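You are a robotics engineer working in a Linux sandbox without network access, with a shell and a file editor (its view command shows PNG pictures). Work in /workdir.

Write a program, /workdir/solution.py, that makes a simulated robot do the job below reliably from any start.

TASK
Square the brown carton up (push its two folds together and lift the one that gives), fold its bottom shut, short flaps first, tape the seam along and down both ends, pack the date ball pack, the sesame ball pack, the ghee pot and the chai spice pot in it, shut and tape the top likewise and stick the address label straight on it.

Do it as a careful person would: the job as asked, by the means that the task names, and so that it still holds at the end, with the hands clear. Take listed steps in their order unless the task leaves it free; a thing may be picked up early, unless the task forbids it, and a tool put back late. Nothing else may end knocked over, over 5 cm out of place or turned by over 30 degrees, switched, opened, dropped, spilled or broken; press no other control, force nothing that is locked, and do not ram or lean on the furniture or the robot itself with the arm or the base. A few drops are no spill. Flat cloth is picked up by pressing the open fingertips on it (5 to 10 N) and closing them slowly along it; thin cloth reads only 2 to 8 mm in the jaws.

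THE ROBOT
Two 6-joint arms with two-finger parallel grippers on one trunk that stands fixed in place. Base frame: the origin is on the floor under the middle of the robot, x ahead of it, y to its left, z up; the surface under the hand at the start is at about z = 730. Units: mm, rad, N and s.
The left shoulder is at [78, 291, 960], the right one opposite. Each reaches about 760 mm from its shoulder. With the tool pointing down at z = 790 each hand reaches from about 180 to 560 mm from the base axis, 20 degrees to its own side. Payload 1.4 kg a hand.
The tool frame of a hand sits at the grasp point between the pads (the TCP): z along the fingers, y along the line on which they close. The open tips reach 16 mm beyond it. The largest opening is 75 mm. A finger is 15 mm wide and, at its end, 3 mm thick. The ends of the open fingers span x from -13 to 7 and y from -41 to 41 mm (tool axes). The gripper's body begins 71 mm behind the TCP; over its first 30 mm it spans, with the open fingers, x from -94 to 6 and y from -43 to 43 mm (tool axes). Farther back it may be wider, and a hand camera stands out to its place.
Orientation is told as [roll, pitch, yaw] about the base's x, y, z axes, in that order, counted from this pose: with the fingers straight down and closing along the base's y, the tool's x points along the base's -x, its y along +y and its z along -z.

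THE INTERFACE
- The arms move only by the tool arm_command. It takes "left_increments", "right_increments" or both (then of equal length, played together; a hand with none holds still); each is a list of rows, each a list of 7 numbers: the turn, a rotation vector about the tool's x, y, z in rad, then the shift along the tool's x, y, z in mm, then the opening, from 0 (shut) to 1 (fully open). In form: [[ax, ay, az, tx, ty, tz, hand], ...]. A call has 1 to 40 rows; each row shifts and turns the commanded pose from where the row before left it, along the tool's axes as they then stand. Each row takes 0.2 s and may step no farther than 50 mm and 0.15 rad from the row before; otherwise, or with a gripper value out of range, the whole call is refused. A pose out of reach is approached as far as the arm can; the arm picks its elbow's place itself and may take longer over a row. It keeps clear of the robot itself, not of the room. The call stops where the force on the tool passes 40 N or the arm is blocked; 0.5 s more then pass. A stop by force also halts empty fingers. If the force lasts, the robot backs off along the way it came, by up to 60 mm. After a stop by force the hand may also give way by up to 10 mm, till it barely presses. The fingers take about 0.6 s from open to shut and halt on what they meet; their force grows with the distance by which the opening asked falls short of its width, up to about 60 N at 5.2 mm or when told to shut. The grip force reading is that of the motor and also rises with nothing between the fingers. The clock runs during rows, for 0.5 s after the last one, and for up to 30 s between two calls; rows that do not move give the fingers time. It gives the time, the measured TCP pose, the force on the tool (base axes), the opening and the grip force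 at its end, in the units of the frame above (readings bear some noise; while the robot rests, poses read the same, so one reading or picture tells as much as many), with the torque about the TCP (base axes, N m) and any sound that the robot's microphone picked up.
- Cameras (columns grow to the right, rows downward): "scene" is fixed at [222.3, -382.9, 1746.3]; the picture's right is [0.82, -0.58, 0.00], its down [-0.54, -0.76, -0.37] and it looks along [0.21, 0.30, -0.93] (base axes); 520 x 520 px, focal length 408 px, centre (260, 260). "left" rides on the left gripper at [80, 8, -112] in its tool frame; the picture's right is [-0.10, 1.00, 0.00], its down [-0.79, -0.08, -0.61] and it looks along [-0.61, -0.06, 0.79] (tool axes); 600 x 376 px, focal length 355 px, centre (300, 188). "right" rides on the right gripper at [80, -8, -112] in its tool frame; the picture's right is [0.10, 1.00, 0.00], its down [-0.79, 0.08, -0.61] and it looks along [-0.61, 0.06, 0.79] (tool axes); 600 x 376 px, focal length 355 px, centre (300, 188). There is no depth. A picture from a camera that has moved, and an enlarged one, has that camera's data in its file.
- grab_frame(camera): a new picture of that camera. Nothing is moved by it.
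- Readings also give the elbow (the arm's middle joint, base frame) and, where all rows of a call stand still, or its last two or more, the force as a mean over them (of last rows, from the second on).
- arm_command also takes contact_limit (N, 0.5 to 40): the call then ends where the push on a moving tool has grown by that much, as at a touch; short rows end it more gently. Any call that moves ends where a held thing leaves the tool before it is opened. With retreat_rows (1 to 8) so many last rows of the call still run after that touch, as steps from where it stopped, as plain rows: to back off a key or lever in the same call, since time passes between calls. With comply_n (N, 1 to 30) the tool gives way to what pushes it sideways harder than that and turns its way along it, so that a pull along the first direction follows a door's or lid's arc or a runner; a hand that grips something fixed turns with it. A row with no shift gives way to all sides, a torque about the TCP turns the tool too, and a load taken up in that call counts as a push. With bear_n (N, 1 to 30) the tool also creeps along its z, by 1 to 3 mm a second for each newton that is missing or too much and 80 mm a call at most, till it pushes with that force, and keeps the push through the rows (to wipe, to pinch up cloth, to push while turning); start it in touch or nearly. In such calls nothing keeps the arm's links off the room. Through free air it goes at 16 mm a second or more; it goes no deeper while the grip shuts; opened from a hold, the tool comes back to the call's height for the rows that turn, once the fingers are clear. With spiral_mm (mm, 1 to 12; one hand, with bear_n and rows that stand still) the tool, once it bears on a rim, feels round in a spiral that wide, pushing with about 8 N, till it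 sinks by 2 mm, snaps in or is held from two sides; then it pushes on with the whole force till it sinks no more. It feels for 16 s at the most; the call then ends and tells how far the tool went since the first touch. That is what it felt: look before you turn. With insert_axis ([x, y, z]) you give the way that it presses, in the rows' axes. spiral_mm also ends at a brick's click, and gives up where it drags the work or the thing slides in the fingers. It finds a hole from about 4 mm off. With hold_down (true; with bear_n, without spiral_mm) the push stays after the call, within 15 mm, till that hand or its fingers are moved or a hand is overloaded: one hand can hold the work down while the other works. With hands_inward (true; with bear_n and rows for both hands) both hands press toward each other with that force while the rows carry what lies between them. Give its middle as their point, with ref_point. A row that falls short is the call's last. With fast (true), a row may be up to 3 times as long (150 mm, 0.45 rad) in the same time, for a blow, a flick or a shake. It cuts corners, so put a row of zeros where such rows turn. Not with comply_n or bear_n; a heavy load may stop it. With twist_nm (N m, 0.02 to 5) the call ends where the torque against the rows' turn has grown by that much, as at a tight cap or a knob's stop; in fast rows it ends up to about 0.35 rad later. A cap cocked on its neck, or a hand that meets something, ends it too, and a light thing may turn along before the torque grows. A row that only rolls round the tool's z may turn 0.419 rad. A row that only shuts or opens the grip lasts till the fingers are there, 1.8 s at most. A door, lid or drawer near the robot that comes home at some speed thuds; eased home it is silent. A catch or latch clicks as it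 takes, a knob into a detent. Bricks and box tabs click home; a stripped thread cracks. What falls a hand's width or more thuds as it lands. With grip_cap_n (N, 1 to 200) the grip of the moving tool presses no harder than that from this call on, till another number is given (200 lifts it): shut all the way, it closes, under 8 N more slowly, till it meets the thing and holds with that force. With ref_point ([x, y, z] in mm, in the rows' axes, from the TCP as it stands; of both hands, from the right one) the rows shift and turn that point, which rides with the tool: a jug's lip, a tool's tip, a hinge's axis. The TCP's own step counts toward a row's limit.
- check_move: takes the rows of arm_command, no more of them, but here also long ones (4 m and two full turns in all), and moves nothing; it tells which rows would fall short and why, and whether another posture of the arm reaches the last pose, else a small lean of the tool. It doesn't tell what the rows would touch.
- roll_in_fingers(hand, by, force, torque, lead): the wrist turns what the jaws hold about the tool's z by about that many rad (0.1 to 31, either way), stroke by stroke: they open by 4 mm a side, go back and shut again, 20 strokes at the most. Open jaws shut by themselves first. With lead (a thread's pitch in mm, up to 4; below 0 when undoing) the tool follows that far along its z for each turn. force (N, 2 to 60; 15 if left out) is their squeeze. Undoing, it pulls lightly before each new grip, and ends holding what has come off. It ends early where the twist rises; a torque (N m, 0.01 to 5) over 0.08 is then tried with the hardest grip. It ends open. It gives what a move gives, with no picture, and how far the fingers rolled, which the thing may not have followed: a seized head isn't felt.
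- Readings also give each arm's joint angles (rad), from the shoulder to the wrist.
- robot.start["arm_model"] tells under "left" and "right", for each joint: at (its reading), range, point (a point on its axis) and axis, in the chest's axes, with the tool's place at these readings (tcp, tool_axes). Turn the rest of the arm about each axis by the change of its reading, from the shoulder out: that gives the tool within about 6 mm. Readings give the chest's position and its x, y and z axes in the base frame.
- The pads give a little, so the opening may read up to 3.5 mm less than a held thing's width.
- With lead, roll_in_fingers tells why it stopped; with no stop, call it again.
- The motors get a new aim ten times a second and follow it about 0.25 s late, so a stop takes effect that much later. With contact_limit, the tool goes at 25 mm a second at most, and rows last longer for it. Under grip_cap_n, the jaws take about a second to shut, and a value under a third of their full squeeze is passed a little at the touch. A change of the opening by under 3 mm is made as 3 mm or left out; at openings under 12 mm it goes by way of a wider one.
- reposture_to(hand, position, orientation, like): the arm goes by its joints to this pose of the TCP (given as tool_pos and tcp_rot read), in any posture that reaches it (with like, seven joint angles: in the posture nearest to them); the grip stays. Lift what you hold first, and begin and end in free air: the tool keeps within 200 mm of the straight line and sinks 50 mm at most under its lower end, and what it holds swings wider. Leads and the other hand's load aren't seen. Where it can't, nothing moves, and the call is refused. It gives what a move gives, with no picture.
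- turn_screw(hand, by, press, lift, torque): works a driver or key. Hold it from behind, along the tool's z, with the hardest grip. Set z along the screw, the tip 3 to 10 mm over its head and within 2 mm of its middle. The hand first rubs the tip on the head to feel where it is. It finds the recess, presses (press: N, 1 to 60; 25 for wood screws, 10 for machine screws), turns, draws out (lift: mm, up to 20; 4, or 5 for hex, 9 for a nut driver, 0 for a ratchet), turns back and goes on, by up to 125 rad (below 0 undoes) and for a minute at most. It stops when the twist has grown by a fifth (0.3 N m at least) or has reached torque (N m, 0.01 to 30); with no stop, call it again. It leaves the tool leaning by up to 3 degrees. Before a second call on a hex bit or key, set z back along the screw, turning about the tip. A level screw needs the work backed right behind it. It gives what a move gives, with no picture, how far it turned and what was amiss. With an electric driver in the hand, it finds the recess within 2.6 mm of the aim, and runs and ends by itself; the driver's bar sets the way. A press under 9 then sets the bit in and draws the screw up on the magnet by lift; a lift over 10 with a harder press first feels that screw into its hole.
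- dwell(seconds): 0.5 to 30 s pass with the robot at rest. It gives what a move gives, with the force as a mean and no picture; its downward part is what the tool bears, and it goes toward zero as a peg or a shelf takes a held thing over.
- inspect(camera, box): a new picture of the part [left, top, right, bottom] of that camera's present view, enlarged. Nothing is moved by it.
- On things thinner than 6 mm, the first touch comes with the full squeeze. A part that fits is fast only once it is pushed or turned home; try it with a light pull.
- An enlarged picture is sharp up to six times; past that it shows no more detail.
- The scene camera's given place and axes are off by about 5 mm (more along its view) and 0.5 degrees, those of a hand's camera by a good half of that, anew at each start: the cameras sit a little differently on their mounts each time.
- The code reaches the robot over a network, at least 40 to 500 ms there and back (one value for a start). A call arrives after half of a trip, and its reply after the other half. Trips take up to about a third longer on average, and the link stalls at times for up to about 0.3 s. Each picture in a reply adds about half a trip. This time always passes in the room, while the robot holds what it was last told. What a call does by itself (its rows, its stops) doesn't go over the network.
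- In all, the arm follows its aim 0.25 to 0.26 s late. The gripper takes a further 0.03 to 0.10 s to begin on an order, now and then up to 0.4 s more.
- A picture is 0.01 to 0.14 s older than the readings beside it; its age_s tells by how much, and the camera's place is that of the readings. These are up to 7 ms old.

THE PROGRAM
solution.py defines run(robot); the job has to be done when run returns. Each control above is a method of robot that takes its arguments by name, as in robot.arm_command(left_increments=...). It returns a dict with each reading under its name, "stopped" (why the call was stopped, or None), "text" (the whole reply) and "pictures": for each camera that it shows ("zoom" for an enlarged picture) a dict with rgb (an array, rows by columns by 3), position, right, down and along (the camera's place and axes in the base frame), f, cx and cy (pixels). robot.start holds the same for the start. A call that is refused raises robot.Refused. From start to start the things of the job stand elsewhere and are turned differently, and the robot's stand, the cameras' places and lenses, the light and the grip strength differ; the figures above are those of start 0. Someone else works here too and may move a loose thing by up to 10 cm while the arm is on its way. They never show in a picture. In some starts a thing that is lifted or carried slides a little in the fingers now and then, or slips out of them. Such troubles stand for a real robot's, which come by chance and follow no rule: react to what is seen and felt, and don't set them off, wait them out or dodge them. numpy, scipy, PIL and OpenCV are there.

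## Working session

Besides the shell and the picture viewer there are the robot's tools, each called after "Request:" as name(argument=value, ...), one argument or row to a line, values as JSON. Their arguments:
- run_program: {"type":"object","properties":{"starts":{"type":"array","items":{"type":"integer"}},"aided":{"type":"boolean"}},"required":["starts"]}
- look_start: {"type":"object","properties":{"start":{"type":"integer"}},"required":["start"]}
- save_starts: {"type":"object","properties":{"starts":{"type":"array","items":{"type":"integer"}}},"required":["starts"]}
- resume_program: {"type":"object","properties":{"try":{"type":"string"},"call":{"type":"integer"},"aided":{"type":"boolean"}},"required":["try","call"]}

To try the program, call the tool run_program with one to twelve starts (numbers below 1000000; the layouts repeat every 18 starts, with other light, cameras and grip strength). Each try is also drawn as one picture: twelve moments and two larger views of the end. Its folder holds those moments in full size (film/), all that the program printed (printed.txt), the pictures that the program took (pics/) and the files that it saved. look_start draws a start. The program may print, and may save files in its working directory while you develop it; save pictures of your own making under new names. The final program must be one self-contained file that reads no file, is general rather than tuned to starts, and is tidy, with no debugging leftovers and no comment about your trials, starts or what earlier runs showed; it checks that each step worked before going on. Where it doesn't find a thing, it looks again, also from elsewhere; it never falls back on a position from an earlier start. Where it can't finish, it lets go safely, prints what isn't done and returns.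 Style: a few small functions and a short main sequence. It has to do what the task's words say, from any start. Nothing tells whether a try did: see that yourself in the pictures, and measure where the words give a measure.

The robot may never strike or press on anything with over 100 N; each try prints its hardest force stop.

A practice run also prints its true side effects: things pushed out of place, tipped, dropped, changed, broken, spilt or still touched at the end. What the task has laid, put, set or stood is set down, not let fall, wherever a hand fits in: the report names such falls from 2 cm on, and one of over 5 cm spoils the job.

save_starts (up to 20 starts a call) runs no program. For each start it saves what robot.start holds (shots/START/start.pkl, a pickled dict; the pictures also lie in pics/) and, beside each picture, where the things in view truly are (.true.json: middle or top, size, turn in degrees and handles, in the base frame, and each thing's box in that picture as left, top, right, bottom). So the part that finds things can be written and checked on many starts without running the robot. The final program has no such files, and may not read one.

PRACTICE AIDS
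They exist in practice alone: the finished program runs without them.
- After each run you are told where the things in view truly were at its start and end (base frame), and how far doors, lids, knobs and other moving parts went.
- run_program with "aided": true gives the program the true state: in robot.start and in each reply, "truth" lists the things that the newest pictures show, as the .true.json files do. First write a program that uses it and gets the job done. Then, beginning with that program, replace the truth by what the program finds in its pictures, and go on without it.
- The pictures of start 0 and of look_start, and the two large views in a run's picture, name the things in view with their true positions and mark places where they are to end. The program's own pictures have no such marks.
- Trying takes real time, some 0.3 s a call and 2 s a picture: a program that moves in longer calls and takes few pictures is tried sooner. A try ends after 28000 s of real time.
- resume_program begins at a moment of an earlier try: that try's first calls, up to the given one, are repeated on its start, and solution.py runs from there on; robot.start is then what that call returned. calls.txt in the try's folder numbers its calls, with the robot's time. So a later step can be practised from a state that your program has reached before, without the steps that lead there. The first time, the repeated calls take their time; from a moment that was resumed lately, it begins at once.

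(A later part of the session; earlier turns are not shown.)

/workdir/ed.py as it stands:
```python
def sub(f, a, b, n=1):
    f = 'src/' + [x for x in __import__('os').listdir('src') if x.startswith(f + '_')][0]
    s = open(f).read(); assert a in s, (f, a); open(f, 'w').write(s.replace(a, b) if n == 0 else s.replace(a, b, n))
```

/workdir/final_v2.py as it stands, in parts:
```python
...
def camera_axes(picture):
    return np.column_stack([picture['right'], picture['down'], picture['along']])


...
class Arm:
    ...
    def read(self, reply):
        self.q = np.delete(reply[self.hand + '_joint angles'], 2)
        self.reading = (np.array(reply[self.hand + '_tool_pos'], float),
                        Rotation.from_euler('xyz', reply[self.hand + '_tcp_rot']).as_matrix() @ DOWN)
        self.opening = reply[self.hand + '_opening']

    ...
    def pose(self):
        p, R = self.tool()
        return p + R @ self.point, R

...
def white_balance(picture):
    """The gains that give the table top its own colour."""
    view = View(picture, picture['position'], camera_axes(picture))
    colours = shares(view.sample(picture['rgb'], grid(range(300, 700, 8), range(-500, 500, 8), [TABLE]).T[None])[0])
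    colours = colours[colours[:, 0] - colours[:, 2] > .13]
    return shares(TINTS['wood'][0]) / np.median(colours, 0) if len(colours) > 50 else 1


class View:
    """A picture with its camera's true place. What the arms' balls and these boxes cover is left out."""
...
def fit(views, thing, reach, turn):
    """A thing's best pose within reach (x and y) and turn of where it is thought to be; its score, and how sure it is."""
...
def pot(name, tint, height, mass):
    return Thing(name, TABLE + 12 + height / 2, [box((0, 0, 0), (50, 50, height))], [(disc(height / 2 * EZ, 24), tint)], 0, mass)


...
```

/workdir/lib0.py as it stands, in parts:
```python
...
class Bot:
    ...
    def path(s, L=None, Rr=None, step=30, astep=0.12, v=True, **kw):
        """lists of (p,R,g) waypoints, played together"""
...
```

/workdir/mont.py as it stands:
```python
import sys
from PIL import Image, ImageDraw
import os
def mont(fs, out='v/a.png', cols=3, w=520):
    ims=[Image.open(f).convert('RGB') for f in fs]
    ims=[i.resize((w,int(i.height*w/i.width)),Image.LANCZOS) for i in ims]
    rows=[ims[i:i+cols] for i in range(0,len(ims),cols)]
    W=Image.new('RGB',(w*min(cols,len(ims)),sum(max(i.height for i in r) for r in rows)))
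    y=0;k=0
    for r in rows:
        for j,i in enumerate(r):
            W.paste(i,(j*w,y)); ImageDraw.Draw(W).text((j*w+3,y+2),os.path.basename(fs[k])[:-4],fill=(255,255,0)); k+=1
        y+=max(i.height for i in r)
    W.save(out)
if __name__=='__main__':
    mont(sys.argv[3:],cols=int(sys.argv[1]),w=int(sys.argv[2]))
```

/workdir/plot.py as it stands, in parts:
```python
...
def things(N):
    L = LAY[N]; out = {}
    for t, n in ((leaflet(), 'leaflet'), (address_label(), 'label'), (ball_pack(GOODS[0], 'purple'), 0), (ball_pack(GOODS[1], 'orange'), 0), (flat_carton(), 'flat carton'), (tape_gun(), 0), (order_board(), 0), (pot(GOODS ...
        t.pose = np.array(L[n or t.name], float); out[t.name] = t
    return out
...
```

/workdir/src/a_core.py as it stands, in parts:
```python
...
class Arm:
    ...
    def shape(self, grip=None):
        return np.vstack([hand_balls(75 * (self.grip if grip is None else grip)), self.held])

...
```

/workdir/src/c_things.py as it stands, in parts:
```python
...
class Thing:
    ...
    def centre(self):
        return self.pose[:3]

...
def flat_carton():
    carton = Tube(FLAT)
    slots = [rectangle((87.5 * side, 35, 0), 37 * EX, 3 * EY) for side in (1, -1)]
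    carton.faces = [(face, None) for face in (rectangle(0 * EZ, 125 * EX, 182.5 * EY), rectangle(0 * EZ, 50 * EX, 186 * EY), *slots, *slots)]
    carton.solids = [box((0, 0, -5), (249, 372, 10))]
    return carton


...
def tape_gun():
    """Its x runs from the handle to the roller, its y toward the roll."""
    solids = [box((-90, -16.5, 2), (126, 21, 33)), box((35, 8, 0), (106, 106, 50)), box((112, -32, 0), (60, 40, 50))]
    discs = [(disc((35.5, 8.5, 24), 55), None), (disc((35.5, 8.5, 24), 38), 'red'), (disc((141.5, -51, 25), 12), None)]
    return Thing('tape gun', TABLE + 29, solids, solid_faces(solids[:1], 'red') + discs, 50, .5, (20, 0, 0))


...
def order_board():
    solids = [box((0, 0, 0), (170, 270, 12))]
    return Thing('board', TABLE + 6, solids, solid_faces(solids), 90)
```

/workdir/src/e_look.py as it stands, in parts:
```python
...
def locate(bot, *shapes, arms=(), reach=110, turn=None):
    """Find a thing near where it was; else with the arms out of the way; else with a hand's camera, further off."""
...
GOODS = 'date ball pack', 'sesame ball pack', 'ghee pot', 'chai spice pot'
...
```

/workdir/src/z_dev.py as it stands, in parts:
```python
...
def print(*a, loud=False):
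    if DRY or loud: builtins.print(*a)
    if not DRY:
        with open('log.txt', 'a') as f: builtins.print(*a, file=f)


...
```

```bash
cd /workdir; cat > t1.py <<'E'
import os; os.environ['OMP_NUM_THREADS']='1'
import json
from PIL import Image
exec(open('final_v2.py').read())
np.set_printoptions(precision=1,suppress=True)
def load(f):
    j=json.load(open(f+'.json')); p={k:np.array(v) if isinstance(v,list) else v for k,v in j.items()}; p['rgb']=np.array(Image.open(f+'.png').convert('RGB')); return p
P='runs/123_start1008/pics/'
gain=white_balance(load(P+'000_scene'))
for n,near,reach in (('104_zoom',(517,216),230),('104_zoom',(517,216),150),('104_zoom',(461,201),130),('104_zoom',(461,201),190),('104_zoom',(373,224),25),('747_zoom',(560,470),110),('748_zoom',(560,470),190),('909_zoom',(500,450),190),('909_zoom',(500,500),110)):
    p=load(P+n); v=View(p,p['position'],camera_axes(p),gain)
    t=pot('ghee pot','cream',42,.07); t.pose[:2]=near
    print(n,near,reach,*fit([v],t,reach,0))
E
python3 t1.py; grep -B1 -A4 "see 666" runs/117_start369/log.txt | cut -c1-160; grep -h "see .* ghee p sure" runs/109_start286/log.txt | cut -c1-150
```

```text
104_zoom (517, 216) 230 [381.2 258.8 763.    0. ] 51.98413 4.361775716145833
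104_zoom (517, 216) 150 [381.5 259.  763.    0. ] 52.120605 4.372965494791667
104_zoom (461, 201) 130 [381.5 259.  763.    0. ] 52.120605 4.372965494791667
104_zoom (461, 201) 190 [381.5 259.  763.    0. ] 52.120605 4.372965494791667
104_zoom (373, 224) 25 [381.5 259.  763.    0. ] 52.120605 4.372965494791667
747_zoom (560, 470) 110 [646.5 492.5 763.    0. ] 34.933735 0.8406224074187103
748_zoom (560, 470) 190 [669.5 493.  763.    0. ] 36.55195 1.2604201281512226
909_zoom (500, 450) 190 [381.5 259.5 763.    0. ] 52.091797 4.338107638888888
909_zoom (500, 500) 110 [528. 491. 763.   0.] 35.481163 0.9905126359727647
       sesam [ 12 -34 -26] y2 t0
  see 666 ghee p sure 1.1 [515 107 763   0] moved [1 0 0 0] true-seen [0 0 0] 12
  grip 672 49.0 tilt 15 az -30 yaw -30 e [-0.5 -0.7 -2.5]
#15 pack the ghee pot @659 t1316 cpu 3 m 0.17 s 6 g 23 
  T 693 s15 c[449 -92 782] d[ 1 -1  0] r[0 0 1] w87.4 up[1 -2 0 1] dn[90 ? 90 90]
       date  [ 15  29 -26] y-3 t0
  see 77 ghee p sure 4.1 [432 -35 763   0] moved [  11 -146    0    0] true-seen [0 1 0] 22
  see 723 ghee p sure 3.6 [430 -35 763   0] moved [-2  0  0  0] true-seen [2 1 0] 22
  see 745 ghee p sure 0.6 [490 -58 763 -22] moved [100 -21   0   0] true-seen [-102   21    0] 42 NOT FOUND
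  see 747 ghee p sure 0.7 [469  13 763 -22] moved [79 50  0  0] true-seen [-81 -50   0] 42 NOT FOUND
  see 748 ghee p sure 0.9 [474  20 763 -22] moved [83 56  0  0] true-seen [-86 -57   0] 42 NOT FOUND
  see 751 ghee p sure 3.0 [389 -37 763 -22] moved [-1 -1  0  0] true-seen [-1  0  0] 42
  see 757 ghee p sure 1.0 [348  73 763 -22] moved [-41 110   0   0] true-seen [  40 -110    0] 42 NOT FOUND
```

```bash
cd /workdir; python3 - <<'E'
from ed import sub
sub('e', '''    for thing, near, reach in ((flat_carton(), (420, -230), 190), (tape_gun(), (420, -550), 190), (order_board(), packs, 110),
                               (pot(GOODS[2], 'cream', 42, .07), packs, 230), (pot(GOODS[3], 'green', 38, .04), packs, 230)):
        thing.pose[:2] = near
        locate(bot, thing, reach=reach)
''', '''    for thing, near, reach in ((flat_carton(), (420, -230), 190), (tape_gun(), (420, -550), 190), (order_board(), packs, 110)):
        thing.pose[:2] = near
        locate(bot, thing, reach=reach)
    for thing in pot(GOODS[2], 'cream', 42, .07), pot(GOODS[3], 'green', 38, .04):
        thing.pose[:2] = bot.things['board'].centre[:2]
        locate(bot, thing, reach=150)
''')
sub('e', '''    if sure <= 1 or shape.mass''', '''    if sure <= SURE_ENOUGH.get(name, 1) or shape.mass''')
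sub('e', '''def glance(bot,''', '''SURE_ENOUGH = {'ghee pot': 1.7}          # its lid has the tint of a bare wall, so more of its rim has to show


def glance(bot,''')
E
grep -h "see .* board sure" runs/11[0-9]_*/log.txt runs/120_*/log.txt | cut -c1-130 | awk '{$1="";$2="";print}' | sort -k3 -n | cut -c1-110 | head -50
python3 - <<'E'
import glob,os
for s in range(1009,1020):
    fs=sorted((int(os.path.basename(f).split('_')[0]),os.path.basename(f).split('_')[1][0]) for f in glob.glob(f'/workdir/runs/123_start{s}/pics/*.png'))
    print(s,' '.join(f'{n}{k}' if k=='z' else k for n,k in fs if n>560))
E
```

```text
  board sure 2.0 [326 130 736 33] moved [-32 48 0 33] true-seen [ 1 -11 0] -1
  board sure 2.1 [442 63 736 23] moved [ 22 -53 0 23] true-seen [ 1 -6 0] -1
  board sure 2.2 [292 121 736 13] moved [-13 57 0 13] true-seen [4 7 0] -0
  board sure 2.2 [292 121 736 13] moved [0 0 0 0] true-seen [5 7 0] 0
  board sure 2.2 [292 122 736 13] moved [-13 56 0 13] true-seen [5 6 0] -0
  board sure 2.2 [293 120 736 13] moved [-13 57 0 13] true-seen [4 8 0] 0
  board sure 2.2 [442 63 736 23] moved [ 21 -55 0 23] true-seen [ 1 -6 0] -1
  board sure 2.7 [289 131 736 13] moved [-14 56 0 13] true-seen [ 8 -3 0] -0
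  board sure 2.7 [461 206 736 -75] moved [-56 -14 0 -75] true-seen [ 0 -5 0] -0
  board sure 2.7 [462 206 736 -75] moved [-56 -15 0 -75] true-seen [-2 -5 0] -0
  board sure 2.7 [584 203 736 64] moved [-53 24 0 64] true-seen [-8 -3 0] 0
  board sure 2.7 [584 204 736 65] moved [-53 24 0 65] true-seen [-8 -4 0] 0
  board sure 2.9 [344 140 736 71] moved [ 55 -20 0 71] true-seen [ 1 -4 0] 0
  board sure 2.9 [509 263 736 75] moved [-56 16 0 75] true-seen [ 4 -12 0] 0
  board sure 2.9 [580 204 736 65] moved [-53 24 0 65] true-seen [-4 -4 0] 0
  board sure 3.0 [508 264 736 75] moved [-56 16 0 75] true-seen [ 5 -13 0] 0
  board sure 3.0 [584 202 736 64] moved [-51 25 0 64] true-seen [-8 -2 0] 1
  board sure 3.1 [291 132 736 13] moved [-13 56 0 13] true-seen [ 6 -4 0] 0
  board sure 3.1 [585 202 736 64] moved [-52 26 0 64] true-seen [-9 -2 0] 1
  board sure 3.3 [321 120 736 32] moved [-31 49 0 32] true-seen [ 6 -1 0] 0
  board sure 3.3 [322 119 736 32] moved [-31 49 0 32] true-seen [4 0 0] 0
  board sure 3.3 [356 226 736 -19] moved [ 19 55 0 -19] true-seen [-4 -4 0] -0
  board sure 3.3 [362 241 736 -19] moved [ 23 70 0 -19] true-seen [-10 -19 0] -0
  board sure 3.3 [456 214 736 41] moved [ 38 -44 0 41] true-seen [ 9 -3 0] -0
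  board sure 3.3 [459 212 736 41] moved [ 38 -43 0 41] true-seen [ 6 -1 0] -0
  board sure 3.4 [419 94 736 39] moved [ 36 -46 0 39] true-seen [0 2 0] 0
  board sure 3.4 [436 131 736 -12] moved [-12 -57 0 -12] true-seen [-2 0 0] 0
  board sure 3.4 [444 62 736 23] moved [ 22 -54 0 23] true-seen [-1 -5 0] -1
  board sure 3.4 [446 61 736 23] moved [ 22 -54 0 23] true-seen [-2 -4 0] -1
  board sure 3.5 [367 232 736 27] moved [-27 50 0 27] true-seen [ 9 -1 0] -0
  board sure 3.5 [406 176 736 68] moved [ 53 -21 0 68] true-seen [3 2 0] 0
  board sure 3.5 [426 131 736 -77] moved [ 57 13 0 -77] true-seen [1 3 0] -1
  board sure 3.5 [426 133 736 -77] moved [ 57 13 0 -77] true-seen [1 1 0] -1
  board sure 3.5 [432 146 736 -12] moved [-10 -43 0 -12] true-seen [ 2 -14 0] -0
  board sure 3.5 [433 144 736 -12] moved [-10 -42 0 -12] true-seen [ 1 -13 0] -0
  board sure 3.5 [434 130 736 -12] moved [-12 -57 0 -12] true-seen [0 1 0] 0
  board sure 3.5 [458 190 736 -15] moved [-16 -55 0 -15] true-seen [ 5 -5 0] -0
  board sure 3.5 [461 193 736 -15] moved [-16 -55 0 -15] true-seen [ 2 -8 0] 0
  board sure 3.5 [491 226 736 -16] moved [-18 -54 0 -16] true-seen [ 4 -1 0] 0
  board sure 3.5 [494 222 736 -16] moved [-17 -55 0 -16] true-seen [1 3 0] 0
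  board sure 3.5 [494 226 736 -16] moved [-17 -59 0 -16] true-seen [ 1 -1 0] 0
  board sure 3.5 [517 218 736 -17] moved [-18 -55 0 -17] true-seen [-2 -2 0] 0
  board sure 3.6 [368 232 736 27] moved [-27 50 0 27] true-seen [ 8 -1 0] -0
  board sure 3.6 [517 215 736 -17] moved [-18 -54 0 -17] true-seen [-2 0 0] 0
  board sure 3.7 [323 202 736 -4] moved [ 4 57 0 -4] true-seen [-3 3 0] -0
  board sure 3.7 [324 205 736 -4] moved [ 3 57 0 -4] true-seen [-4 0 0] -0
  board sure 3.7 [444 56 736 23] moved [ 22 -54 0 23] true-seen [-1 1 0] -1
  board sure 3.8 [371 230 736 27] moved [-27 52 0 27] true-seen [5 1 0] -0
1009 639z l r 663z 664z 670z l r 684z 688z l 719z 723z l 757z 784z 788z l 818z 822z l 838z 842z l 876z 882z l r 933z 937z l 997z 998z 1003z l r 1018z 1022z r 1041z l 1082z 1086z r 1101z l 1196z r 1215z r 1218z 1223z l 1296z 1297z 1298z 1299z
1010 565z l r 572z l r 597z 598z 602z l 638z 642z l 677z 700z 704z l 738z 742z l 774z 780z l r 833z 837z l 915z 916z 921z l r 935z 939z r 956z l 1041z r 1060z r 1064z 1070z l r 1077z l r 1091z 1095z l 1170z 1171z 1172z 1173z
1011 605z l r 612z l r 636z 637z 642z l r 658z 662z l 696z 702z l r 715z 719z l 756z 790z 796z l r 810z 814z l 844z 848z l 880z 885z l r 899z 905z l r 954z 958z l 1026z 1027z 1032z l r 1047z 1051z r 1065z l 1155z r 1173z r 1176z 1180z l 1250z 1251z 1252z 1253z
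1012 629z l r 636z l r 660z 661z 665z l 702z 707z l r 723z 727z l 769z 805z 809z l 840z 844z l 872z 878z l r 929z 933z l 1001z 1002z 1007z l r 1023z 1027z r 1044z l 1132z r 1153z r 1156z 1160z l 1222z 1223z 1224z 1225z
1013 572z 573z 577z l 621z 625z l 670z 699z 703z l 735z 739z l 768z 774z l r 828z 832z l 907z 908z 913z l r 928z 932z r 944z l 1036z r 1057z r 1060z 1064z l 1137z 1138z 1139z 1140z
1014 599z l r 624z 625z 630z l r 646z 650z l 685z 690z l 721z 744z 748z l 778z 782z l 812z 817z l r 832z 838z l r 893z 897z l 975z 976z 981z l r 995z 999z r 1012z l 1106z r 1125z r 1128z 1133z l 1197z 1198z 1199z 1200z
1015 626z l r 633z l r 658z 659z 663z l 691z 695z l 698z 702z l 736z 766z 771z l 799z 803z l 835z 841z l r 888z 892z l 958z 959z 964z r 977z l 1079z r 1098z r 1101z 1105z l 1175z 1176z 1177z 1178z
1016 579z l r 602z 603z 607z l 639z 643z l 674z 705z 709z l 741z 745z l 773z 779z l r 821z 825z l 895z 896z 900z r 914z l 1001z r 1022z r 1025z 1029z l 1099z 1100z 1101z 1102z
1017 581z l r 588z l r 611z 612z 616z l 650z 654z l 686z 720z 724z l 760z 764z l 769z l 800z 806z l r 853z 857z l 921z 922z 926z r 943z l 1029z r 1048z r 1051z 1055z l 1119z 1120z 1121z 1122z
1018 585z l r 592z l r 617z 618z 622z l 655z 659z l 686z 712z 716z l 747z 751z l 779z 786z l r 838z 842z l 915z 916z 921z l r 937z 941z r 955z l 1040z r 1062z r 1065z 1069z l 1138z 1139z 1140z 1141z
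1019 583z l r 607z 608z 613z l r 629z 633z l 672z 676z l 719z 742z 746z l 775z 779z l 809z 815z l r 863z 867z l 930z 931z 937z l r 952z 956z r 969z l 1060z r 1079z r 1082z 1086z l 1158z 1159z 1160z 1161z
```

```bash
cd /workdir; f=""; for p in 1009:882 1010:780 1011:905 1012:878 1013:774 1014:838 1015:841 1016:779 1017:806 1018:786 1019:815; do s=${p%:*}; n=${p#*:}; f="$f runs/123_start$s/pics/$((n+1))_left.png runs/123_start$s/pics/$((n+2))_right.png"; done; ls $f >/dev/null; python3 mont.py 4 450 $f; grep -h "see .* board sure" runs/11[0-9]_*/log.txt runs/120_*/log.txt | wc -l
```

```text
48
```

View /workdir/v/a.png

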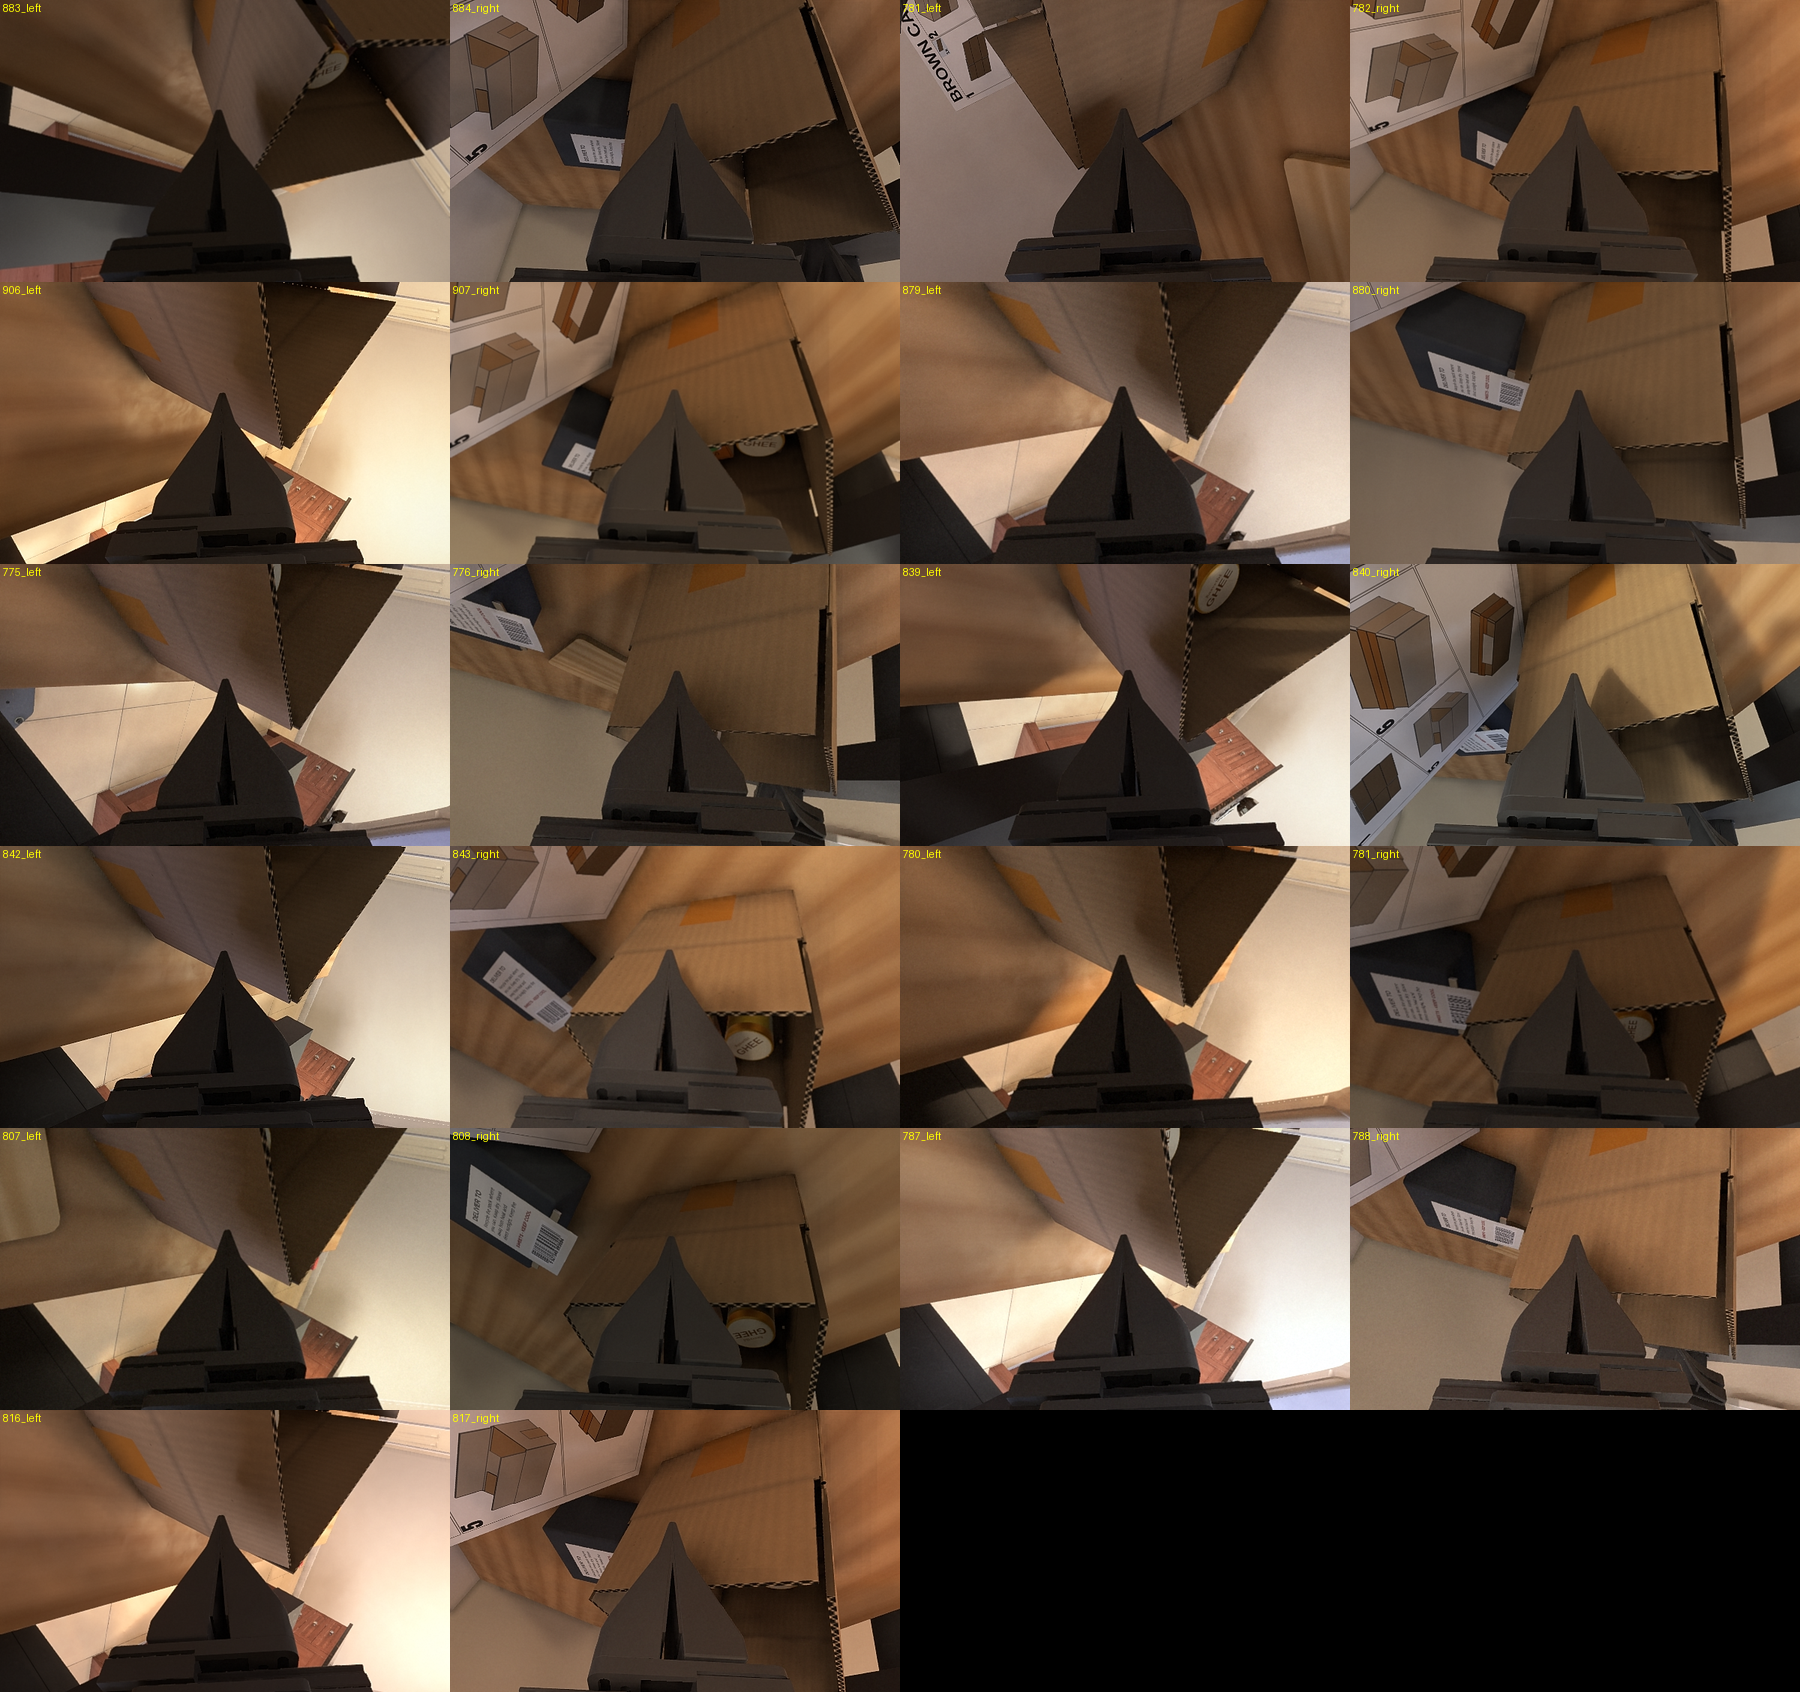

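```bash
cd /workdir; f=""; for p in 1009:876 1010:774 1011:880 1012:872 1013:768 1014:812 1015:835 1016:773 1017:800 1018:779 1019:809; do s=${p%:*}; n=${p#*:}; f="$f runs/123_start$s/pics/${n}_zoom.png"; done; python3 mont.py 4 450 $f; cat src/[a-k]_*.py > solution.py; cp solution.py final_v3.py; python3 -m py_compile solution.py; diff final_v2.py final_v3.py
```

```text
916a917,919
> SURE_ENOUGH = {'ghee pot': 1.7}          # its lid has the tint of a bare wall, so more of its rim has to show
> 
> 
931c934
<     if sure <= 1 or shape.mass and not arms and shown < .6:
---
>     if sure <= SURE_ENOUGH.get(name, 1) or shape.mass and not arms and shown < .6:
1115,1116c1118
<     for thing, near, reach in ((flat_carton(), (420, -230), 190), (tape_gun(), (420, -550), 190), (order_board(), packs, 110),
<                                (pot(GOODS[2], 'cream', 42, .07), packs, 230), (pot(GOODS[3], 'green', 38, .04), packs, 230)):
---
>     for thing, near, reach in ((flat_carton(), (420, -230), 190), (tape_gun(), (420, -550), 190), (order_board(), packs, 110)):
1118a1121,1123
>     for thing in pot(GOODS[2], 'cream', 42, .07), pot(GOODS[3], 'green', 38, .04):
>         thing.pose[:2] = bot.things['board'].centre[:2]
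>         locate(bot, thing, reach=150)
```

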